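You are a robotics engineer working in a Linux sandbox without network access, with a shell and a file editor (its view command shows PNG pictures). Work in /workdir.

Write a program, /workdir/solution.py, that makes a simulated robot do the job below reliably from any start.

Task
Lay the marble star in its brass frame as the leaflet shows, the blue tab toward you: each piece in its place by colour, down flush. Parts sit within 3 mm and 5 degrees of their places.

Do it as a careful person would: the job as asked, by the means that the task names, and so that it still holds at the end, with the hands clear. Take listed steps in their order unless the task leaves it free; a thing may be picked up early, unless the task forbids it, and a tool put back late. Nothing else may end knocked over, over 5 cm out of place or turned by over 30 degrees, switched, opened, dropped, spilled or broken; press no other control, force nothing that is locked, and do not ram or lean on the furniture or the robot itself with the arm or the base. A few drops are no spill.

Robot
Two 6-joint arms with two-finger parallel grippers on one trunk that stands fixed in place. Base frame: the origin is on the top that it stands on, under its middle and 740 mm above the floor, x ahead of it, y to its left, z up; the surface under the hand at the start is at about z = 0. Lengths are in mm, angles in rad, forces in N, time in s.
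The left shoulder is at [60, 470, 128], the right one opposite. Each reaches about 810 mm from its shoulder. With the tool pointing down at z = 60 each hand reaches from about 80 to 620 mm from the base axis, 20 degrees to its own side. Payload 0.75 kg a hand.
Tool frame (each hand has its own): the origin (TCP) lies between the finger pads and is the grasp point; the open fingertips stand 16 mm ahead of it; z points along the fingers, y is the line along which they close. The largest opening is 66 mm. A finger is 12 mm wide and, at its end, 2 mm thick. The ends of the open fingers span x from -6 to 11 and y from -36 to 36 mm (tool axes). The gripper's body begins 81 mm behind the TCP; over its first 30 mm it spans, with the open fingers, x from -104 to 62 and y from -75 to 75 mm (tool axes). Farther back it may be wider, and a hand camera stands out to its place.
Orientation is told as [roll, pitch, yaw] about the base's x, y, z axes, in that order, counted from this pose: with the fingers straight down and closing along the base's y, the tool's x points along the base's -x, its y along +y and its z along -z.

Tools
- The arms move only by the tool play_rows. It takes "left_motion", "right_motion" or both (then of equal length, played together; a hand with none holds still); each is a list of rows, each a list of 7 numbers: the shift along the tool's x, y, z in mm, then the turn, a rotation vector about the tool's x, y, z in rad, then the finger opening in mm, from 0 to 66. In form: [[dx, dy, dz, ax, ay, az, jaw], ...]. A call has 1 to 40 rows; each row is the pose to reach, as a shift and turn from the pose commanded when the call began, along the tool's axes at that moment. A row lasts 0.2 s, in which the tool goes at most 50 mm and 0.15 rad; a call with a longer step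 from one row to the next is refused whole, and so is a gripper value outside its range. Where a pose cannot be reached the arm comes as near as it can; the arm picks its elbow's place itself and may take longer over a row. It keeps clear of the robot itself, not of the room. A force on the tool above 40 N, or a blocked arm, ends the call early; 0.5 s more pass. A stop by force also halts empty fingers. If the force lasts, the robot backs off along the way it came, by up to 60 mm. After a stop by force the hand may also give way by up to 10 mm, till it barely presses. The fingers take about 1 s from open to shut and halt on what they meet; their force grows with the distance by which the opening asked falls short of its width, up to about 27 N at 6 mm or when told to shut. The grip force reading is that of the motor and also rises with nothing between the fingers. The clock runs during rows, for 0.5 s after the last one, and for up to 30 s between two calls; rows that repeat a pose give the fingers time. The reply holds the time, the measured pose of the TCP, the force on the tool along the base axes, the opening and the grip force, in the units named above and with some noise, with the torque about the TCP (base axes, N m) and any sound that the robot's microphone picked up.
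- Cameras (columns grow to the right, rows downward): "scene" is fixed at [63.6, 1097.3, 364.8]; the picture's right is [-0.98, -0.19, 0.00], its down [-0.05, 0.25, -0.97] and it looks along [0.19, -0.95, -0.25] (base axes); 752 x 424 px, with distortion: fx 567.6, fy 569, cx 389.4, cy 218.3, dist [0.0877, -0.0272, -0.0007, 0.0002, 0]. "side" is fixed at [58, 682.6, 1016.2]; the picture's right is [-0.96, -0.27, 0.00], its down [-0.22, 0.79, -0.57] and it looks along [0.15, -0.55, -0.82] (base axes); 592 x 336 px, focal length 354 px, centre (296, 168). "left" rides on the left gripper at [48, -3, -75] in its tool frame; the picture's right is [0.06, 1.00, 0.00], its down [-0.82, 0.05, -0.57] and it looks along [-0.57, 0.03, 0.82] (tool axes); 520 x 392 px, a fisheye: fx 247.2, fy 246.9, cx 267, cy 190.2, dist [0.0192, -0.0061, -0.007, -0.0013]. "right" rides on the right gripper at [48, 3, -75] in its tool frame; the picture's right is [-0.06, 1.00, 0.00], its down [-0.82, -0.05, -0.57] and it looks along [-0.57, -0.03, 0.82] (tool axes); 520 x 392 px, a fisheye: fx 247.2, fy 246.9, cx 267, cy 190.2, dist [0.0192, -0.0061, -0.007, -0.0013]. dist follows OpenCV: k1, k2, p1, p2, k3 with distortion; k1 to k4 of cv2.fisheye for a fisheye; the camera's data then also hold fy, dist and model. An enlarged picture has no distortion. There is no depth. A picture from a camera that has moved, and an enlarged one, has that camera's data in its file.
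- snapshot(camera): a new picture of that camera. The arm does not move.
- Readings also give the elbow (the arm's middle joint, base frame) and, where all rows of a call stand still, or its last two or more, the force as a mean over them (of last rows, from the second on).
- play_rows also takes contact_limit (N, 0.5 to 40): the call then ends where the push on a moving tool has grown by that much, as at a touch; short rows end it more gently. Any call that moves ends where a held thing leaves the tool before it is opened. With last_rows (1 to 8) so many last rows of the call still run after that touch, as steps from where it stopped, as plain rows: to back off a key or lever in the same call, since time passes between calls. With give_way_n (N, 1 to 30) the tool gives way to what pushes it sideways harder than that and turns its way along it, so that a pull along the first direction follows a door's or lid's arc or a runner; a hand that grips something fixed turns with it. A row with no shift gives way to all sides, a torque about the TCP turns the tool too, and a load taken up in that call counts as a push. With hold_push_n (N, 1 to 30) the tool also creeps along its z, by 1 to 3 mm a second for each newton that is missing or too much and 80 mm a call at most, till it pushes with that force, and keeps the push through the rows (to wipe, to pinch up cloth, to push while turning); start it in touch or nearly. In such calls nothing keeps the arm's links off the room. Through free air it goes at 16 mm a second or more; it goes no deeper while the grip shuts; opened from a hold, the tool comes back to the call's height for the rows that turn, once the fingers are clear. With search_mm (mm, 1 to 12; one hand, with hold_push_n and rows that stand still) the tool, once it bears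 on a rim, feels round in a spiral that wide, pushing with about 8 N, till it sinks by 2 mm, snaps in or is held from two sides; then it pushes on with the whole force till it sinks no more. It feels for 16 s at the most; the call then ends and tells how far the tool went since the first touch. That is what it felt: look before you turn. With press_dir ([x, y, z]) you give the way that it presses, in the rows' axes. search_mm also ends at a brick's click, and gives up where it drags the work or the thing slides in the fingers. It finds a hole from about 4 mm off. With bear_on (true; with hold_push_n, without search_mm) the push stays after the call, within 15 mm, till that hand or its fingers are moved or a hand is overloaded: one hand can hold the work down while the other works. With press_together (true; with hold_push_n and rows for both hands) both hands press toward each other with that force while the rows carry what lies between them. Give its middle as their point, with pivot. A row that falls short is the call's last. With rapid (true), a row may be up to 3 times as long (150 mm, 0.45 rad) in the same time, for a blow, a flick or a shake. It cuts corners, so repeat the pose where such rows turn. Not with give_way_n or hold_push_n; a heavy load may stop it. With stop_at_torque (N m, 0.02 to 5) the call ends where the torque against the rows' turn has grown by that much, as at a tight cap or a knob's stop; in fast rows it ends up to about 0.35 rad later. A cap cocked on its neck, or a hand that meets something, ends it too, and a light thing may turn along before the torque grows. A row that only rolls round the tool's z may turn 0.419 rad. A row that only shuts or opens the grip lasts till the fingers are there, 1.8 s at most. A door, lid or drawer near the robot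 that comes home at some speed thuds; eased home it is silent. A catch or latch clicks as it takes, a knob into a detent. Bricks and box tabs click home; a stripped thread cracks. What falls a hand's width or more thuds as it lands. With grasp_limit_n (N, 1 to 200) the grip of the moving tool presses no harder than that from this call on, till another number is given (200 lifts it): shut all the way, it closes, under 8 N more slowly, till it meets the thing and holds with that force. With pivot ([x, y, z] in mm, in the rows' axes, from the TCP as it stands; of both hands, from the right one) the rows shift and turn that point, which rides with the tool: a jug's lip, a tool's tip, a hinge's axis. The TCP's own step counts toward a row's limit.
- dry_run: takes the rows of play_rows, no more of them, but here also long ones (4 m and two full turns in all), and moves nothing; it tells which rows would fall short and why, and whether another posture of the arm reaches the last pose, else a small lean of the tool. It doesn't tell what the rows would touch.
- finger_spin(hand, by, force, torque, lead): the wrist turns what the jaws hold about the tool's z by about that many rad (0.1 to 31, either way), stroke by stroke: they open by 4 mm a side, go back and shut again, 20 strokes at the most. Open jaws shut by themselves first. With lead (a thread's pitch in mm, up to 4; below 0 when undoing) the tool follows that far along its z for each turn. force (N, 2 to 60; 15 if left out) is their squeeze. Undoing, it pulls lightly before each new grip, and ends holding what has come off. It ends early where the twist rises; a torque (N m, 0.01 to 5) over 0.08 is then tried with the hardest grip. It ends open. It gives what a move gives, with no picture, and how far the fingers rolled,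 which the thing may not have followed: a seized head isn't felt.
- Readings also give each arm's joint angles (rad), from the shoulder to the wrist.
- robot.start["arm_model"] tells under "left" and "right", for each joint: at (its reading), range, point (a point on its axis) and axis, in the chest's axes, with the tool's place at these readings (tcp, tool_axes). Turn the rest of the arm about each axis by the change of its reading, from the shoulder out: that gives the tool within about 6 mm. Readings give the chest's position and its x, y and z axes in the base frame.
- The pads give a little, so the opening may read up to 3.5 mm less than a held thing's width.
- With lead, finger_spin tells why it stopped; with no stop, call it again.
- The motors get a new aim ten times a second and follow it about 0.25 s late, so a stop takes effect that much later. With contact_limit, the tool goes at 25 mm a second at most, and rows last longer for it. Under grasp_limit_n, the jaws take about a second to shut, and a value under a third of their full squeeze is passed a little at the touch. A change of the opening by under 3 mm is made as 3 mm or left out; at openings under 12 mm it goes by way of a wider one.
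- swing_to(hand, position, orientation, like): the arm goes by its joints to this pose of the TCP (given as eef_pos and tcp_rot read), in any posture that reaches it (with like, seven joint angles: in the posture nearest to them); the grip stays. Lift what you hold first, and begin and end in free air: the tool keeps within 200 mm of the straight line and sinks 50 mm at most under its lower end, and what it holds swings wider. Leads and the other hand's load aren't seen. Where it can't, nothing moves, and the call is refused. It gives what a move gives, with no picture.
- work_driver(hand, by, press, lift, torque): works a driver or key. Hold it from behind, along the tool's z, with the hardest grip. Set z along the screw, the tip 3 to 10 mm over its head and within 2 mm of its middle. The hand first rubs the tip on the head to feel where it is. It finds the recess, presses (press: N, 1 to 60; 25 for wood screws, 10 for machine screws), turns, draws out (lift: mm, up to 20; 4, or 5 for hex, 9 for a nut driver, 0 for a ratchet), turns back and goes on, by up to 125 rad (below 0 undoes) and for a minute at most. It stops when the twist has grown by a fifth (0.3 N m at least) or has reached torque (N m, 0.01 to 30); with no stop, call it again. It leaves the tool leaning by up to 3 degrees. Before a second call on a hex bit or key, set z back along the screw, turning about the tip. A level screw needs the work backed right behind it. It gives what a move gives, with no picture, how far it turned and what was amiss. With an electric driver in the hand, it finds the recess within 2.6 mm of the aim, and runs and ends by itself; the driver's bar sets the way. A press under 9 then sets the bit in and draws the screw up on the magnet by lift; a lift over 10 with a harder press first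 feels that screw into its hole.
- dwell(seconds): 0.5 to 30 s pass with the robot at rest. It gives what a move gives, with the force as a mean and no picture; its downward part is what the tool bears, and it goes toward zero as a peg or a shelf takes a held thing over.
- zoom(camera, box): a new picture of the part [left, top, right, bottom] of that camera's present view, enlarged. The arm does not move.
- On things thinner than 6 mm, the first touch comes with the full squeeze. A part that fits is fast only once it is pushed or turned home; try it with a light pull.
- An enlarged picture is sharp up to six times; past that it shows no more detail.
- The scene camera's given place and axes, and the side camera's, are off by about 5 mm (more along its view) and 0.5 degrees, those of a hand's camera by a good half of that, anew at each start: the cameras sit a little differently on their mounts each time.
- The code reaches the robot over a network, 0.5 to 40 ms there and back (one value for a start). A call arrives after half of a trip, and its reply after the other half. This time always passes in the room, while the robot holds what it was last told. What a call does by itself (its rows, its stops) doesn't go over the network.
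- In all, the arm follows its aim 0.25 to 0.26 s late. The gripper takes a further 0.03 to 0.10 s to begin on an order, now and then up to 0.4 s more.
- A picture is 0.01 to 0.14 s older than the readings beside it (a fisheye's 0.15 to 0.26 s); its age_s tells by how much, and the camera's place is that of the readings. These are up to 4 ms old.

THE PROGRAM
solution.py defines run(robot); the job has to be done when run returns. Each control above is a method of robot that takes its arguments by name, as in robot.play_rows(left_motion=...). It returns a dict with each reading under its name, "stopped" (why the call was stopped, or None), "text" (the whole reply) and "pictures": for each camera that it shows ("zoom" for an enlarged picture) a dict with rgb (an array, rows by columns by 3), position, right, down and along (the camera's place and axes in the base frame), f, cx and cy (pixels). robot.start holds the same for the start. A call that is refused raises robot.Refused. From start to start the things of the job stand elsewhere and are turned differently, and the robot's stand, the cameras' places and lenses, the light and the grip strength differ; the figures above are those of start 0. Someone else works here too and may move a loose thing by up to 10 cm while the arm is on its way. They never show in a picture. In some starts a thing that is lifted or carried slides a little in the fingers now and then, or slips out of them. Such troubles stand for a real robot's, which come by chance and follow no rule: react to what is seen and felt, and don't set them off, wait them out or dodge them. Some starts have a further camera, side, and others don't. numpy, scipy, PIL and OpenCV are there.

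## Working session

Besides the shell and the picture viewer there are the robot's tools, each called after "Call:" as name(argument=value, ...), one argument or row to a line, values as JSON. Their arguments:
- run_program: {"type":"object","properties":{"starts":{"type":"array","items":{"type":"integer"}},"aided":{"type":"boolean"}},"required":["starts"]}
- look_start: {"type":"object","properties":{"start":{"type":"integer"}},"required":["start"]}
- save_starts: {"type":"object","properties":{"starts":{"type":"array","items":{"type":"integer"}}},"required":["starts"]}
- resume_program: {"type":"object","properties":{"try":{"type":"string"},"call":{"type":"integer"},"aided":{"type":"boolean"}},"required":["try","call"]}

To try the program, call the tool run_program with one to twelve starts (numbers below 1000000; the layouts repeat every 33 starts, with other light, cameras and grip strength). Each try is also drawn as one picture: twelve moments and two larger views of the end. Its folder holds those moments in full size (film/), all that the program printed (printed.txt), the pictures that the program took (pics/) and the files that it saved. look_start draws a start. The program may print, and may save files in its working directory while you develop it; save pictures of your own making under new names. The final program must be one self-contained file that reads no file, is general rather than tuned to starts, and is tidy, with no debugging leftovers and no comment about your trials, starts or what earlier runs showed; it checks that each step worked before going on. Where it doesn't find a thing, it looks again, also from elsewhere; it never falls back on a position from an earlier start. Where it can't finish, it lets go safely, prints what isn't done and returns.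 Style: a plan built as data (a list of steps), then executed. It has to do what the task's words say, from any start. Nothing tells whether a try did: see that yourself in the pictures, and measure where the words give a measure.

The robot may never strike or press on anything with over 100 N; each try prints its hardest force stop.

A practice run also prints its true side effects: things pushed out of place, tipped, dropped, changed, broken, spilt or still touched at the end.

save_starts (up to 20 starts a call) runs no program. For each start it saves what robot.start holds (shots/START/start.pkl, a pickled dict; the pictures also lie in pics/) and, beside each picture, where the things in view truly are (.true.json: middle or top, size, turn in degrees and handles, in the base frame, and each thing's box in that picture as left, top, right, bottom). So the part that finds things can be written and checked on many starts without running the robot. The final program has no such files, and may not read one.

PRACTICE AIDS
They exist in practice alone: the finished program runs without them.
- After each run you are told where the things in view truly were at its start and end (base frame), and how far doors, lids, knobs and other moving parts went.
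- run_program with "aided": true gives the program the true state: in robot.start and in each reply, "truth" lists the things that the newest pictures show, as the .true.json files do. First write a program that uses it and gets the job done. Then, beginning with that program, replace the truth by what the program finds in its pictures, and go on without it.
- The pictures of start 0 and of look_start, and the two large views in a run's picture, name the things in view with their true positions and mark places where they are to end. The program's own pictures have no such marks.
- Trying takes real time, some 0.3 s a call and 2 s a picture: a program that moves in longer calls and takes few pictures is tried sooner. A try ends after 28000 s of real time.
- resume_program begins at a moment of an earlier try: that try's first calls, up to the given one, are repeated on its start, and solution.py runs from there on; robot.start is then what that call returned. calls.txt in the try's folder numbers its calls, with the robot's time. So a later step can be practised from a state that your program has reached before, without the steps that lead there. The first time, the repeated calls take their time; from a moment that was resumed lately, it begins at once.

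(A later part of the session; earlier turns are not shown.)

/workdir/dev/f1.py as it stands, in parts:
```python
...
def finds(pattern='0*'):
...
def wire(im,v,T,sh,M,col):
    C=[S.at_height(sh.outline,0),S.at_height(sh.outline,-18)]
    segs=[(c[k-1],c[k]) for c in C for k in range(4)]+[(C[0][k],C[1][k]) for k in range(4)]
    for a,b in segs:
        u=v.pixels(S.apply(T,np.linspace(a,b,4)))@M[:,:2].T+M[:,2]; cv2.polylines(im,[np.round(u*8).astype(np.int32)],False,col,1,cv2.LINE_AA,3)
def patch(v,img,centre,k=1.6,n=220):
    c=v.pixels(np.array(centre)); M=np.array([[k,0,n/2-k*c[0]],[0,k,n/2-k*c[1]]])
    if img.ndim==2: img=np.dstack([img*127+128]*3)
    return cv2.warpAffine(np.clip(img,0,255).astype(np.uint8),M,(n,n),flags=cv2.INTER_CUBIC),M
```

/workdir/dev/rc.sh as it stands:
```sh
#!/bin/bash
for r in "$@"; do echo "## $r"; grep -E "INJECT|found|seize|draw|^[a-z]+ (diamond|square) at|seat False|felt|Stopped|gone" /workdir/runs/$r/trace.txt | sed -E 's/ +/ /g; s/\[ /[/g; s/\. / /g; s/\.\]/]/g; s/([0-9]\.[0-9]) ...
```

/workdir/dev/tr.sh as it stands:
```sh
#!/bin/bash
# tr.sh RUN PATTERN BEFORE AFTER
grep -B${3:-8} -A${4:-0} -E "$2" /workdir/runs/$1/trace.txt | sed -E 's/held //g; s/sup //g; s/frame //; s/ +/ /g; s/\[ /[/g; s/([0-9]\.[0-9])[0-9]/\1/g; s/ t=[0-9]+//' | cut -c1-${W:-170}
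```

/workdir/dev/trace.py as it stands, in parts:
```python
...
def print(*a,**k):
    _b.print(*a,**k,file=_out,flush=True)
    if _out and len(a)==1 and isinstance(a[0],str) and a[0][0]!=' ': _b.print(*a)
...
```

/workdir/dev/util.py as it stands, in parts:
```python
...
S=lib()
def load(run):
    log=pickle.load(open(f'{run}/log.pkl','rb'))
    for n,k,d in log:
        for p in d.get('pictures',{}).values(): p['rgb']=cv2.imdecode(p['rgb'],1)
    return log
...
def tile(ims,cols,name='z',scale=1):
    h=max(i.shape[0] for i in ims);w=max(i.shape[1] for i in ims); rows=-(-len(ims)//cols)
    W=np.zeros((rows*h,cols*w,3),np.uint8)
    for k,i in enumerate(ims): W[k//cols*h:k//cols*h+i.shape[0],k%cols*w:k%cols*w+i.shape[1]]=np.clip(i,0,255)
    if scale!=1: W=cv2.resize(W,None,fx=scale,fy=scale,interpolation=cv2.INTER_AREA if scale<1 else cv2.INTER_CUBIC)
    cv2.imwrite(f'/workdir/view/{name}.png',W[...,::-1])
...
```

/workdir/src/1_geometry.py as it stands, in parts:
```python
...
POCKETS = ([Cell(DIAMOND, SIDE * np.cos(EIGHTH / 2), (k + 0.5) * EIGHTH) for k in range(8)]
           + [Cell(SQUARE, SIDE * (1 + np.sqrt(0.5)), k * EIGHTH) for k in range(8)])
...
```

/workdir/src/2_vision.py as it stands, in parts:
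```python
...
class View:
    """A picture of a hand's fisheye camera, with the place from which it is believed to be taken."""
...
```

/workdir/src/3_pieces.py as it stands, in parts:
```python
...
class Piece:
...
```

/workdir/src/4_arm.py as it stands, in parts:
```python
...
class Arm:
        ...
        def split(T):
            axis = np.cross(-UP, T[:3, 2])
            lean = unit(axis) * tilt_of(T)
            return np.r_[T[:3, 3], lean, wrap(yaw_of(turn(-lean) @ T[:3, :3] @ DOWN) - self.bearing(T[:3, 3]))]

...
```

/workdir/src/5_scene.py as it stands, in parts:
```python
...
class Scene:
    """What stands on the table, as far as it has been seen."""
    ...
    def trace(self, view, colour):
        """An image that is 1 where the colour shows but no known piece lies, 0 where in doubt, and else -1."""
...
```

Call:
run_program(
  starts=[43,51,55,56,57,59,61,64],
)

```text
start 43: the program ran to its end; ended at 1049 s after 499 calls; force stops 0; side effects: none; picture: runs/021_start43/film.png
truly, at the start (base frame, mm): green marble diamond middle [115.0, 187.0, 9.0], turned -101.0 degrees; black marble diamond middle [376.0, -134.0, 9.0], turned -57.0 degrees; green marble diamond middle [670.0, 406.0, 9.0], turned 93.0 degrees; black marble diamond middle [152.0, -197.0, 9.0], turned -136.0 degrees; green marble diamond middle [565.0, 388.0, 9.0], turned 172.0 degrees; black marble diamond middle [606.0, -199.0, 9.0], turned -3.0 degrees; green marble diamond middle [360.0, -250.0, 9.0], turned 82.0 degrees; black marble diamond middle [260.0, 417.0, 9.0], turned 148.0 degrees; yellow marble square middle [299.0, 266.0, 9.0], turned -79.0 degrees; red marble square middle [119.0, 2.0, 9.0], turned -152.0 degrees; yellow marble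 square middle [460.0, -355.0, 9.0], turned 53.0 degrees; red marble square middle [291.0, 501.0, 9.0], turned 83.0 degrees; yellow marble square middle [468.0, -180.0, 9.0], turned 74.0 degrees; red marble square middle [471.0, 367.0, 9.0], turned -125.0 degrees; yellow marble square middle [132.0, 350.0, 9.0], turned -74.0 degrees; red marble square middle [278.0, -363.0, 9.0], turned -70.0 degrees
truly, at the end (base frame, mm): green marble diamond middle [390.0, 89.0, 21.0], turned 22.0 degrees; black marble diamond middle [300.0, 89.0, 21.0], turned -23.0 degrees; green marble diamond middle [300.0, 51.0, 21.0], turned -158.0 degrees; black marble diamond middle [389.0, 52.0, 21.0], turned -22.0 degrees; green marble diamond middle [326.0, 115.0, 21.0], turned 113.0 degrees; black marble diamond middle [326.0, 25.0, 21.0], turned 68.0 degrees; green marble diamond middle [363.0, 26.0, 21.0], turned 112.0 degrees; black marble diamond middle [363.0, 114.0, 21.0], turned 67.0 degrees; yellow marble square middle [345.0, 159.0, 21.0], turned -45.0 degrees; red marble square middle [282.0, 7.0, 21.0], turned 180.0 degrees; yellow marble square middle [256.0, 70.0, 21.0], turned 45.0 degrees; red marble square middle [407.0, 133.0, 21.0], turned 90.0 degrees; yellow marble square middle [345.0, -18.0, 21.0], turned 45.0 degrees; red marble square middle [282.0, 133.0, 21.0], turned 180.0 degrees; yellow marble square middle [433.0, 70.0, 21.0], turned -135.0 degrees; red marble square middle [408.0, 7.0, 21.0], turned 0.0 degrees
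red square at 135 degrees: the piece is no longer where it was
The star is laid.
wall 799 s

start 51: the program ran to its end; ended at 999 s after 472 calls; force stops 0; side effects: none; picture: runs/021_start51/film.png
truly, at the start (base frame, mm): green marble diamond middle [277.0, 269.0, 9.0], turned -97.0 degrees; black marble diamond middle [608.0, -244.0, 9.0], turned -130.0 degrees; green marble diamond middle [73.0, 265.0, 9.0], turned 170.0 degrees; black marble diamond middle [112.0, -256.0, 9.0], turned -121.0 degrees; green marble diamond middle [503.0, 546.0, 9.0], turned -3.0 degrees; black marble diamond middle [480.0, -357.0, 9.0], turned 148.0 degrees; green marble diamond middle [321.0, -177.0, 9.0], turned 97.0 degrees; black marble diamond middle [370.0, 526.0, 9.0], turned 25.0 degrees; yellow marble square middle [295.0, 390.0, 9.0], turned 111.0 degrees; red marble square middle [331.0, -370.0, 9.0], turned -147.0 degrees; yellow marble square middle [475.0, -245.0, 9.0], turned -167.0 degrees; red marble square middle [588.0, 357.0, 9.0], turned 7.0 degrees; yellow marble square middle [442.0, -131.0, 9.0], turned 14.0 degrees; red marble square middle [446.0, 346.0, 9.0], turned -5.0 degrees; yellow marble square middle [207.0, 510.0, 9.0], turned 70.0 degrees; red marble square middle [124.0, -150.0, 9.0], turned -118.0 degrees
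truly, at the end (base frame, mm): green marble diamond middle [326.0, 115.0, 21.0], turned -68.0 degrees; black marble diamond middle [327.0, 25.0, 21.0], turned -113.0 degrees; green marble diamond middle [363.0, 26.0, 21.0], turned 112.0 degrees; black marble diamond middle [390.0, 51.0, 21.0], turned 158.0 degrees; green marble diamond middle [389.0, 88.0, 21.0], turned 23.0 degrees; black marble diamond middle [301.0, 88.0, 21.0], turned 157.0 degrees; green marble diamond middle [300.0, 51.0, 21.0], turned 23.0 degrees; black marble diamond middle [363.0, 114.0, 21.0], turned -112.0 degrees; yellow marble square middle [345.0, 159.0, 21.0], turned 45.0 degrees; red marble square middle [407.0, 7.0, 21.0], turned -90.0 degrees; yellow marble square middle [256.0, 70.0, 21.0], turned -135.0 degrees; red marble square middle [282.0, 132.0, 21.0], turned 180.0 degrees; yellow marble square middle [345.0, -19.0, 21.0], turned -45.0 degrees; red marble square middle [408.0, 133.0, 21.0], turned 0.0 degrees; yellow marble square middle [434.0, 69.0, 21.0], turned -45.0 degrees; red marble square middle [282.0, 7.0, 21.0], turned -90.0 degrees
The star is laid.
wall 756 s

start 55: the program ran to its end; ended at 984 s after 471 calls; force stops 0; side effects: none; picture: runs/021_start55/film.png
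truly, at the start (base frame, mm): green marble diamond middle [314.0, 277.0, 9.0], turned -9.0 degrees; black marble diamond middle [249.0, -149.0, 9.0], turned 145.0 degrees; green marble diamond middle [473.0, 426.0, 9.0], turned -96.0 degrees; black marble diamond middle [210.0, -285.0, 9.0], turned -131.0 degrees; green marble diamond middle [620.0, 397.0, 9.0], turned -94.0 degrees; black marble diamond middle [444.0, -430.0, 9.0], turned 166.0 degrees; green marble diamond middle [442.0, -284.0, 9.0], turned -99.0 degrees; black marble diamond middle [388.0, 411.0, 9.0], turned -110.0 degrees; yellow marble square middle [206.0, 406.0, 9.0], turned 117.0 degrees; red marble square middle [147.0, -158.0, 9.0], turned 87.0 degrees; yellow marble square middle [424.0, -184.0, 9.0], turned -67.0 degrees; red marble square middle [445.0, 265.0, 9.0], turned 99.0 degrees; yellow marble square middle [579.0, -254.0, 9.0], turned 78.0 degrees; red marble square middle [100.0, 216.0, 9.0], turned -103.0 degrees; yellow marble square middle [181.0, 260.0, 9.0], turned 120.0 degrees; red marble square middle [299.0, -318.0, 9.0], turned -171.0 degrees
truly, at the end (base frame, mm): green marble diamond middle [389.0, 88.0, 21.0], turned 23.0 degrees; black marble diamond middle [327.0, 25.0, 21.0], turned -113.0 degrees; green marble diamond middle [327.0, 115.0, 21.0], turned -68.0 degrees; black marble diamond middle [300.0, 88.0, 21.0], turned 157.0 degrees; green marble diamond middle [363.0, 26.0, 21.0], turned 112.0 degrees; black marble diamond middle [389.0, 52.0, 21.0], turned 157.0 degrees; green marble diamond middle [300.0, 51.0, 21.0], turned -157.0 degrees; black marble diamond middle [364.0, 114.0, 21.0], turned -113.0 degrees; yellow marble square middle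 [434.0, 70.0, 21.0], turned 45.0 degrees; red marble square middle [408.0, 7.0, 21.0], turned 90.0 degrees; yellow marble square middle [256.0, 70.0, 21.0], turned -45.0 degrees; red marble square middle [283.0, 133.0, 21.0], turned 90.0 degrees; yellow marble square middle [345.0, -19.0, 21.0], turned 135.0 degrees; red marble square middle [408.0, 133.0, 21.0], turned 0.0 degrees; yellow marble square middle [345.0, 159.0, 21.0], turned 135.0 degrees; red marble square middle [283.0, 7.0, 21.0], turned -90.0 degrees
black diamond at 247 degrees: stopped in row 3 (right hand): the held thing left the tool; the commanded pose is now the measured one
The star is laid.
wall 749 s

start 56: the program ran to its end; ended at 1072 s after 500 calls; force stops 0; side effects: none; picture: runs/021_start56/film.png
truly, at the start (base frame, mm): green marble diamond middle [383.0, 162.0, 9.0], turned -97.0 degrees; black marble diamond middle [524.0, -301.0, 9.0], turned -6.0 degrees; green marble diamond middle [463.0, 311.0, 9.0], turned 119.0 degrees; black marble diamond middle [355.0, -263.0, 9.0], turned -88.0 degrees; green marble diamond middle [623.0, 241.0, 9.0], turned -169.0 degrees; black marble diamond middle [428.0, -447.0, 9.0], turned -147.0 degrees; green marble diamond middle [591.0, -444.0, 9.0], turned -7.0 degrees; black marble diamond middle [310.0, 232.0, 9.0], turned -67.0 degrees; yellow marble square middle [473.0, 195.0, 9.0], turned 79.0 degrees; red marble square middle [176.0, -288.0, 9.0], turned 170.0 degrees; yellow marble square middle [625.0, -295.0, 9.0], turned 7.0 degrees; red marble square middle [550.0, 339.0, 9.0], turned -113.0 degrees; yellow marble square middle [435.0, -296.0, 9.0], turned -78.0 degrees; red marble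 square middle [263.0, 357.0, 9.0], turned -81.0 degrees; yellow marble square middle [183.0, 197.0, 9.0], turned 82.0 degrees; red marble square middle [275.0, -450.0, 9.0], turned -173.0 degrees
truly, at the end (base frame, mm): green marble diamond middle [301.0, -48.0, 21.0], turned 23.0 degrees; black marble diamond middle [300.0, -12.0, 21.0], turned -23.0 degrees; green marble diamond middle [389.0, -12.0, 21.0], turned -157.0 degrees; black marble diamond middle [327.0, -75.0, 21.0], turned -113.0 degrees; green marble diamond middle [326.0, 15.0, 21.0], turned 113.0 degrees; black marble diamond middle [389.0, -48.0, 21.0], turned 158.0 degrees; green marble diamond middle [363.0, -74.0, 21.0], turned 112.0 degrees; black marble diamond middle [363.0, 14.0, 21.0], turned -112.0 degrees; yellow marble square middle [434.0, -30.0, 21.0], turned 45.0 degrees; red marble square middle [282.0, -93.0, 21.0], turned 180.0 degrees; yellow marble square middle [256.0, -30.0, 21.0], turned 135.0 degrees; red marble square middle [282.0, 33.0, 21.0], turned -180.0 degrees; yellow marble square middle [345.0, -119.0, 21.0], turned -45.0 degrees; red marble square middle [407.0, 32.0, 21.0], turned -180.0 degrees; yellow marble square middle [345.0, 59.0, 21.0], turned 135.0 degrees; red marble square middle [408.0, -93.0, 21.0], turned -90.0 degrees
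yellow square at 180 degrees: stopped in row 3 (right hand): the held thing left the tool; the commanded pose is now the measured one
red square at 45 degrees: the piece is no longer where it was
The star is laid.
wall 820 s

start 57: the program ran to its end; ended at 2094 s after 956 calls; force stops 0; side effects: none; picture: runs/021_start57/film.png
truly, at the start (base frame, mm): green marble diamond middle [176.0, 321.0, 9.0], turned -102.0 degrees; black marble diamond middle [186.0, -322.0, 9.0], turned -153.0 degrees; green marble diamond middle [451.0, 502.0, 9.0], turned 70.0 degrees; black marble diamond middle [108.0, -25.0, 9.0], turned -162.0 degrees; green marble diamond middle [469.0, 277.0, 9.0], turned -101.0 degrees; black marble diamond middle [490.0, -330.0, 9.0], turned -113.0 degrees; green marble diamond middle [334.0, -183.0, 9.0], turned -122.0 degrees; black marble diamond middle [247.0, 392.0, 9.0], turned -104.0 degrees; yellow marble square middle [197.0, 493.0, 9.0], turned 54.0 degrees; red marble square middle [231.0, -221.0, 9.0], turned 41.0 degrees; yellow marble square middle [616.0, -249.0, 9.0], turned 124.0 degrees; red marble square middle [548.0, 462.0, 9.0], turned -26.0 degrees; yellow marble square middle [466.0, -155.0, 9.0], turned -120.0 degrees; red marble square middle [307.0, 290.0, 9.0], turned -76.0 degrees; yellow marble square middle [395.0, 304.0, 9.0], turned -78.0 degrees; red marble square middle [316.0, -285.0, 9.0], turned 26.0 degrees
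truly, at the end (base frame, mm): green marble diamond middle [327.0, 114.0, 21.0], turned -68.0 degrees; black marble diamond middle [300.0, 89.0, 21.0], turned 158.0 degrees; green marble diamond middle [389.0, 89.0, 21.0], turned 23.0 degrees; black marble diamond middle [389.0, 52.0, 21.0], turned 158.0 degrees; green marble diamond middle [363.0, 26.0, 21.0], turned -67.0 degrees; black marble diamond middle [327.0, 26.0, 21.0], turned -113.0 degrees; green marble diamond middle [300.0, 51.0, 21.0], turned -157.0 degrees; black marble diamond middle [363.0, 114.0, 21.0], turned -112.0 degrees; yellow marble square middle [345.0, -18.0, 21.0], turned 45.0 degrees; red marble square middle [282.0, 7.0, 21.0], turned 90.0 degrees; yellow marble square middle [256.0, 71.0, 21.0], turned -135.0 degrees; red marble square middle [408.0, 132.0, 21.0], turned 0.0 degrees; yellow marble square middle [434.0, 70.0, 21.0], turned -45.0 degrees; red marble square middle [282.0, 133.0, 21.0], turned -90.0 degrees; yellow marble square middle [345.0, 159.0, 21.0], turned -135.0 degrees; red marble square middle [408.0, 7.0, 21.0], turned 89.0 degrees
green diamond at 292 degrees: stopped in row 5 (left hand): the held thing left the tool; the commanded pose is now the measured one
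green diamond at 292 degrees: stopped in row 3 (left hand): the held thing left the tool; the commanded pose is now the measured one
black diamond at 247 degrees: stopped in row 7 (right hand): the held thing left the tool; the commanded pose is now the measured one
black diamond at 247 degrees: the fingers missed the piece
black diamond at 247 degrees: the fingers missed the piece
black diamond at 247 degrees: the fingers missed the piece
black diamond at 247 degrees: the fingers missed the piece
black diamond at 247 degrees: the fingers missed the piece
black diamond at 247 degrees: the fingers missed the piece
black diamond at 247 degrees: the fingers missed the piece
black diamond at 247 degrees: the fingers missed the piece
black diamond at 247 degrees: the fingers missed the piece
black diamond at 247 degrees: the fingers missed the piece
black diamond at 247 degrees: the fingers missed the piece
black diamond at 247 degrees: the fingers missed the piece
yellow square at 180 degrees: the piece does not sit well in the fingers
yellow square at 180 degrees: stopped in row 3 (right hand): the held thing left the tool; the commanded pose is now the measured one
yellow square at 270 degrees: the arm cannot get there
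yellow square at 270 degrees: the arm cannot get there
yellow square at 270 degrees: the arm cannot get there
yellow square at 270 degrees: the arm cannot get there
yellow square at 270 degrees: the arm cannot get there
yellow square at 270 degrees: the arm cannot get there
yellow square at 270 degrees: the arm cannot get there
red square at 45 degrees: stopped in row 3 (left hand): the held thing left the tool; the commanded pose is now the measured one
The star is laid.
wall 1270 s

start 59: the program ran to its end; ended at 1267 s after 596 calls; force stops 0; side effects: none; picture: runs/021_start59/film.png
truly, at the start (base frame, mm): green marble diamond middle [384.0, 374.0, 9.0], turned 149.0 degrees; black marble diamond middle [59.0, -171.0, 9.0], turned 110.0 degrees; green marble diamond middle [516.0, 406.0, 9.0], turned 148.0 degrees; black marble diamond middle [298.0, -259.0, 9.0], turned 175.0 degrees; green marble diamond middle [425.0, 266.0, 9.0], turned -91.0 degrees; black marble diamond middle [438.0, -225.0, 9.0], turned -86.0 degrees; green marble diamond middle [347.0, -158.0, 9.0], turned -115.0 degrees; black marble diamond middle [370.0, 471.0, 9.0], turned 90.0 degrees; yellow marble square middle [330.0, 271.0, 9.0], turned -151.0 degrees; red marble square middle [214.0, -118.0, 9.0], turned 142.0 degrees; yellow marble square middle [514.0, -218.0, 9.0], turned 73.0 degrees; red marble square middle [612.0, 365.0, 9.0], turned -58.0 degrees; yellow marble square middle [448.0, -116.0, 9.0], turned -142.0 degrees; red marble square middle [243.0, 427.0, 9.0], turned -114.0 degrees; yellow marble square middle [81.0, 297.0, 9.0], turned -33.0 degrees; red marble square middle [422.0, -352.0, 9.0], turned 155.0 degrees
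truly, at the end (base frame, mm): green marble diamond middle [390.0, 88.0, 21.0], turned -157.0 degrees; black marble diamond middle [300.0, 89.0, 21.0], turned -23.0 degrees; green marble diamond middle [301.0, 52.0, 21.0], turned 22.0 degrees; black marble diamond middle [390.0, 51.0, 21.0], turned 158.0 degrees; green marble diamond middle [327.0, 114.0, 21.0], turned -67.0 degrees; black marble diamond middle [326.0, 26.0, 21.0], turned -112.0 degrees; green marble diamond middle [363.0, 25.0, 21.0], turned -68.0 degrees; black marble diamond middle [363.0, 114.0, 21.0], turned 67.0 degrees; yellow marble square middle [346.0, 159.0, 21.0], turned -135.0 degrees; red marble square middle [283.0, 133.0, 21.0], turned 90.0 degrees; yellow marble square middle [345.0, -19.0, 21.0], turned -135.0 degrees; red marble square middle [282.0, 7.0, 21.0], turned -90.0 degrees; yellow marble square middle [256.0, 71.0, 21.0], turned -135.0 degrees; red marble square middle [408.0, 132.0, 21.0], turned -90.0 degrees; yellow marble square middle [434.0, 70.0, 21.0], turned 45.0 degrees; red marble square middle [407.0, 7.0, 21.0], turned -90.0 degrees
green diamond at 112 degrees: the piece is no longer where it was
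black diamond at 338 degrees: stopped in row 8 (right hand): the held thing left the tool; the commanded pose is now the measured one
black diamond at 158 degrees: stopped in row 3 (left hand): the held thing left the tool; the commanded pose is now the measured one
red square at 225 degrees: the piece has shifted too far in the fingers
The star is laid.
wall 906 s

start 61: the program ran to its end; ended at 985 s after 459 calls; force stops 0; side effects: none; picture: runs/021_start61/film.png
truly, at the start (base frame, mm): green marble diamond middle [221.0, 342.0, 9.0], turned 78.0 degrees; black marble diamond middle [562.0, -439.0, 9.0], turned 168.0 degrees; green marble diamond middle [492.0, 248.0, 9.0], turned -96.0 degrees; black marble diamond middle [309.0, -406.0, 9.0], turned -153.0 degrees; green marble diamond middle [563.0, 266.0, 9.0], turned 89.0 degrees; black marble diamond middle [334.0, -498.0, 9.0], turned 153.0 degrees; green marble diamond middle [569.0, -331.0, 9.0], turned 110.0 degrees; black marble diamond middle [361.0, 368.0, 9.0], turned 150.0 degrees; yellow marble square middle [397.0, 176.0, 9.0], turned 127.0 degrees; red marble square middle [240.0, -245.0, 9.0], turned -157.0 degrees; yellow marble square middle [433.0, -218.0, 9.0], turned 59.0 degrees; red marble square middle [631.0, 263.0, 9.0], turned 101.0 degrees; yellow marble square middle [443.0, -350.0, 9.0], turned -40.0 degrees; red marble square middle [80.0, 106.0, 9.0], turned -119.0 degrees; yellow marble square middle [298.0, 176.0, 9.0], turned 28.0 degrees; red marble square middle [339.0, -261.0, 9.0], turned 164.0 degrees
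truly, at the end (base frame, mm): green marble diamond middle [389.0, -12.0, 21.0], turned -157.0 degrees; black marble diamond middle [301.0, -11.0, 21.0], turned 157.0 degrees; green marble diamond middle [301.0, -49.0, 21.0], turned -158.0 degrees; black marble diamond middle [327.0, -75.0, 21.0], turned -113.0 degrees; green marble diamond middle [326.0, 15.0, 21.0], turned -67.0 degrees; black marble diamond middle [389.0, -49.0, 21.0], turned 157.0 degrees; green marble diamond middle [364.0, -75.0, 21.0], turned -67.0 degrees; black marble diamond middle [364.0, 14.0, 21.0], turned 68.0 degrees; yellow marble square middle [256.0, -30.0, 21.0], turned 135.0 degrees; red marble square middle [408.0, -92.0, 21.0], turned -90.0 degrees; yellow marble square middle [345.0, -118.0, 21.0], turned 45.0 degrees; red marble square middle [282.0, 33.0, 21.0], turned 90.0 degrees; yellow marble square middle [434.0, -30.0, 21.0], turned -45.0 degrees; red marble square middle [408.0, 33.0, 21.0], turned -90.0 degrees; yellow marble square middle [345.0, 59.0, 21.0], turned 45.0 degrees; red marble square middle [282.0, -92.0, 21.0], turned -90.0 degrees
The star is laid.
wall 752 s

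start 64: the program ran to its end; ended at 971 s after 469 calls; force stops 0; side effects: none; picture: runs/021_start64/film.png
truly, at the start (base frame, mm): green marble diamond middle [223.0, 274.0, 9.0], turned -86.0 degrees; black marble diamond middle [258.0, -134.0, 9.0], turned -76.0 degrees; green marble diamond middle [509.0, 402.0, 9.0], turned 152.0 degrees; black marble diamond middle [339.0, -244.0, 9.0], turned 19.0 degrees; green marble diamond middle [429.0, 269.0, 9.0], turned -82.0 degrees; black marble diamond middle [334.0, -318.0, 9.0], turned -12.0 degrees; green marble diamond middle [610.0, -212.0, 9.0], turned -34.0 degrees; black marble diamond middle [416.0, 387.0, 9.0], turned -73.0 degrees; yellow marble square middle [348.0, 259.0, 9.0], turned 28.0 degrees; red marble square middle [137.0, -51.0, 9.0], turned -147.0 degrees; yellow marble square middle [459.0, -191.0, 9.0], turned 174.0 degrees; red marble square middle [510.0, 500.0, 9.0], turned 40.0 degrees; yellow marble square middle [560.0, -323.0, 9.0], turned -160.0 degrees; red marble square middle [614.0, 391.0, 9.0], turned -143.0 degrees; yellow marble square middle [266.0, 438.0, 9.0], turned -163.0 degrees; red marble square middle [160.0, -206.0, 9.0], turned 57.0 degrees
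truly, at the end (base frame, mm): green marble diamond middle [389.0, 88.0, 21.0], turned 22.0 degrees; black marble diamond middle [389.0, 51.0, 21.0], turned -23.0 degrees; green marble diamond middle [327.0, 115.0, 21.0], turned 113.0 degrees; black marble diamond middle [300.0, 88.0, 21.0], turned 157.0 degrees; green marble diamond middle [363.0, 26.0, 21.0], turned -68.0 degrees; black marble diamond middle [326.0, 25.0, 21.0], turned 68.0 degrees; green marble diamond middle [302.0, 52.0, 21.0], turned 23.0 degrees; black marble diamond middle [364.0, 115.0, 21.0], turned -112.0 degrees; yellow marble square middle [434.0, 69.0, 21.0], turned 45.0 degrees; red marble square middle [408.0, 132.0, 21.0], turned -90.0 degrees; yellow marble square middle [345.0, -19.0, 21.0], turned -135.0 degrees; red marble square middle [283.0, 133.0, 21.0], turned -90.0 degrees; yellow marble square middle [256.0, 70.0, 21.0], turned -135.0 degrees; red marble square middle [282.0, 7.0, 21.0], turned 0.0 degrees; yellow marble square middle [345.0, 158.0, 21.0], turned 135.0 degrees; red marble square middle [408.0, 7.0, 21.0], turned 90.0 degrees
black diamond at 68 degrees: the piece is no longer where it was
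The star is laid.
wall 724 s
```

```bash
cd /workdir && bash dev/rc.sh 021_start57 | cut -c1-4200; W=140 bash dev/tr.sh 021_start57 "cannot get there" 2 0 | head -n 12; python - <<'EOF'
import pickle
for r in('021_start57','020_start21'):
    log=pickle.load(open(f'/workdir/runs/{r}/log.pkl','rb')); n_=0
    for i,(n,k,d) in enumerate(log):
        if 'reach' in d.get('text','') and i and n_<3: n_+=1; print(r,i,n,[l for l in d['text'].split('\n') if 'reach' in l],{a:d[a] for a in d if 'eef' in a or 'rot' in a})
EOF
```

```text
## 021_start57
 found green [396 227 16] tilt 90 share 0.5 r 163 #125; seize left cost -3.5 tip [400.3 228.8 23.4] cant 0.0 tilt 0.0 face #125;: stopped in row 3 (left hand): the held thing left the tool; the commanded pose is now the measured one; found green [409 253 16] tilt 89 share 0.6 r 192 #146; seize left cost -3.9 tip [409.3 252.7 15.9] cant -0.0 tilt 0.0 face #146; seized gap 17.1; found green [399 417 8] level r 349 #168; felt -0.3 0.9/184; felt 0.1 0.9/101;: stopped in row 7 (right hand): the held thing left the tool; the commanded pose is now the measured one; found black [328 23 28] tilt 20 share 0.4 r 51 #337; seize right cost -2.7 tip [327.4 23.3 32.4] cant -0.1 tilt 0.1 side #337;: the fingers missed the piece; found black [328 19 29] tilt 23 share 0.3 r 56 #356; seize left cost -1.9 tip [326.3 18.7 34.9 ] cant 0.2 tilt 0.2 side #356;: the fingers missed the piece; found black [328 24 28] tilt 20 share 0.4 r 51 #372; draw left [321.4 1.8 43.1] tilt 0.0 cost 0.0 to [324.1 -28 43.1] #373; found black [328 23 28] tilt 20 share 0.3 r 52 #387; seize right cost -2.7 tip [327.4 23.1 32.1] cant -0.1 tilt 0.1 side #387;: the fingers missed the piece; found black [328 24 28] tilt 19 share 0.3 r 51 #406; seize left cost -3.2 tip [327.3 24.1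 31.4] cant 0.1 tilt 0.1 side #406;: the fingers missed the piece; found black [326 25 29] tilt 15 share 0.4 r 51 #422; draw right [315.0 0.9 44.9] tilt 0.0 cost 0.0 to [286.3 -7.7 44.9] #425; found black [328 21 30] tilt 20 share 0.3 r 54 #440; seize right cost -3.5 tip [327.6 20.5 31.1] cant -0.1 tilt 0.1 side #440;: the fingers missed the piece; found black [328 25 28] tilt 18 share 0.3 r 50 #459; seize left cost -3.5 tip [328.1 25.2 29.9] cant 0.1 tilt 0.1 side #459;: the fingers missed the piece; found black [329 27 28] tilt 10 share 0.4 r 48 #475; draw right [320.2 8.1 40.6] tilt 0.0 cost 0.0 to [295.8 -9.3 40.6] #478; found black [328 25 28] tilt 15 share 0.3 r 50 #493; seize left cost -3.6 tip [328.0 25.0 29.3] cant 0.0 tilt 0.0 side #493;: the fingers missed the piece; found black [328 24 28] tilt 14 share 0.4 r 51 #509; seize left cost -3.2 tip [327.8 24.2 30.8] cant 0.0 tilt 0.0 side #509;: the fingers missed the piece; found black [326 25 29] tilt 15 share 0.4 r 51 #525; draw right [314.9 1.6 44.9] tilt 0.0 cost 0.0 to [290.9 -16.4 44.9] #528; found black [328 21 28] tilt 21 share 0.4 r 54 #543; seize right cost -2.7 tip [327.2 20.9 32.5] cant -0.1 tilt 0.1 side #543;: the fingers missed the piece; found black [327 24 29] tilt 16 share 0.4 r 51 #562; seize left cost -3.6 tip [327.3 24.0 30.1 ] cant 0.0 tilt 0.0 side #562;: the fingers missed the piece; found black [329 24 29] tilt 19 share 0.3 r 50 #578; draw right [322.0 1.5 43.9] tilt 0.0 cost 0.0 to [341.1 -21.6 43.9] #581; found black [328 24 29] tilt 18 share 0.4 r 51 #596; seize left cost -3.5 tip [328.1 24.0 30.5] cant 0.1 tilt 0.1 side #596;: the fingers missed the piece; found black [328 21 28] tilt 20 share 0.4 r 54 #612; seize left cost -3.1 tip [327.9 20.9 31.1] cant 0.1 tilt 0.1 side #612;: the fingers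 missed the piece; found black [329 25 27] tilt 13 share 0.4 r 50 #628; draw left [321.5 3.7 41.0] tilt 0.0 cost 0.0 to [338.2 -21.1 41.0] #629; found black [328 27 23] tilt 5 share 0.4 r 48 #643;: stopped in row 3 (right hand): the held thing left the tool; the commanded pose is now the measured one; found yellow [513 -251 9] level r 363 #740; felt 0.8 0.8/74;: the arm cannot get there;: the arm cannot get there;REFUSED swing_to it found no way there; nothing moved;: the arm cannot get there;: the arm cannot get there;: the arm cannot get there;: the arm cannot get there; draw left [199.6 494.8 18.3] tilt 0.5 cost 0.5 to [244.5 495.4 17.6] #794;: the arm cannot get there; felt -0.2 0.9/125;: stopped in row 3 (left hand): the held thing left the tool; the commanded pose is now the measured one; found red [554 467 9] level r 446 #856;
== yellow square at 270 degrees 14 #768
 pick left yellow [200.4 495.6 8.7] lean 0.5 cost 2.8 to [120. 5. 18.] #768
yellow square at 270 degrees: the arm cannot get there
 pick left yellow [199.0 495.0 8.6] lean 0.5 cost 2.8 to [120. 5. 18.] #774
yellow square at 270 degrees: the arm cannot get there
 pick left yellow [199.6 494.9 9.1] lean 0.5 cost 4.8 to [120. 5. 18.] #778
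REFUSED swing_to it found no way there; nothing moved
yellow square at 270 degrees: the arm cannot get there
 pick left yellow [199.6 494.9 9.1] lean 0.5 cost 4.8 to [120. 5. 18.] #781
yellow square at 270 degrees: the arm cannot get there
 pick left yellow [199.5 495.4 8.6] lean 0.5 cost 7.4 to [135. -10. 18.] #787
yellow square at 270 degrees: the arm cannot get there
021_start57 773 play_rows ["left hand out of reach, approached as far as the arm can: row 1 (row 1: the arm would meet the robot's body; short by 19.0 mm and 0.017 rad)"] {'left_eef_pos': [209.6, 496.6, 78.6], 'left_tcp_rot': [-0.047, 0.583, 0.958], 'right_eef_pos': [318.7, -474.1, 281.9], 'right_tcp_rot': [-0.035, -0.012, 0.005]}
021_start57 777 play_rows ["left hand out of reach, approached as far as the arm can: row 2 (row 2: the arm would meet the robot's body; short by 12.0 mm and 0.0 rad)"] {'left_eef_pos': [199.6, 483.8, 51.6], 'left_tcp_rot': [-0.065, 0.552, -0.635], 'right_eef_pos': [319.1, -474.6, 282.4], 'right_tcp_rot': [-0.035, -0.014, 0.005]}
021_start57 779 play_rows ["left hand out of reach, approached as far as the arm can: row 2 (row 2: the arm would meet the robot's body; short by 3.0 mm and 0.0 rad)"] {'left_eef_pos': [195.7, 485.0, 78.1], 'left_tcp_rot': [-0.079, 0.553, -0.643], 'right_eef_pos': [319.2, -474.6, 282.5], 'right_tcp_rot': [-0.035, -0.014, 0.005]}
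020_start21 908 play_rows ["right hand out of reach, approached as far as the arm can: row 1 (row 1: the arm would meet the robot's body; short by 4.0 mm and 0.017 rad)"] {'left_eef_pos': [313.8, 471.2, 281.8], 'left_tcp_rot': [-0.042, 0.047, -0.028], 'right_eef_pos': [209.0, -490.3, 40.8], 'right_tcp_rot': [-0.019, 0.297, -0.728]}
```

```bash
cd /workdir/dev && cat > k4.py <<'EOF'
from f1 import *
D=pickle.load(open('../runs/021_start57/finds.pkl','rb')); ims=[]
for d in D:
    if len(d['shots'])==3 and d['shots'][-1]['call'] in(337,459,643):
        sc=S.Scene(arms); sc.frame=d['frame']; sc.sheet=d['sheet']; sc.laid={S.POCKETS[k]:c for k,c in d['laid'].items()}; sc.loose=[S.Piece(c,P) for c,P in d['loose']]
        for s in d['shots']:
            v=S.View(s['pic'],s['camera'],s['gains']); v.hidden=s['hidden'].copy()
            im,M=patch(v,v.rgb,[328,25,30],2.2,230); wire(im[:0],v,sc.frame@S.POCKETS[5].pose,S.DIAMOND,M,(255,0,255)) if 0 else 0; ims.append(im)
            im,M=patch(v,sc.trace(v,'black'),[328,25,30],2.2,230); wire(im,v,sc.frame@S.POCKETS[5].pose,S.DIAMOND,M,(255,0,255)); ims.append(im)
tile(ims,6)
EOF
python k4.py; W=150 bash tr.sh 021_start57 "#643" 0 5
```

```text
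 found black [328. 27. 23.] tilt 5 share 0.4 r 48 #643
 visit black 5 #643
 seat True [0.4 -0.2 1.4 -2.7 1.9 -0.2] 0.9/92 0.9 #646
== yellow square at 90 degrees 10 #646
 pick left yellow [397.6 304.5 8.2] lean 0.0 cost 0.1 to [347.2 160.1 30. ] #646
 took: moved [0.2 0.1 0.5 -0.1] gap 48.3
 [-2.1 0.2 -0.6 -0.0 1.1 -0.1] 0.9/55 n1 [-1.7 0.1 -1.0 0.0 0.5 -0.1] 0.9/54 n1 | 0.9/202 miss 1.3 level 11.8 [-0.7 -0.2 0.0] F [-0.8 0.7 -2.1] #658
```

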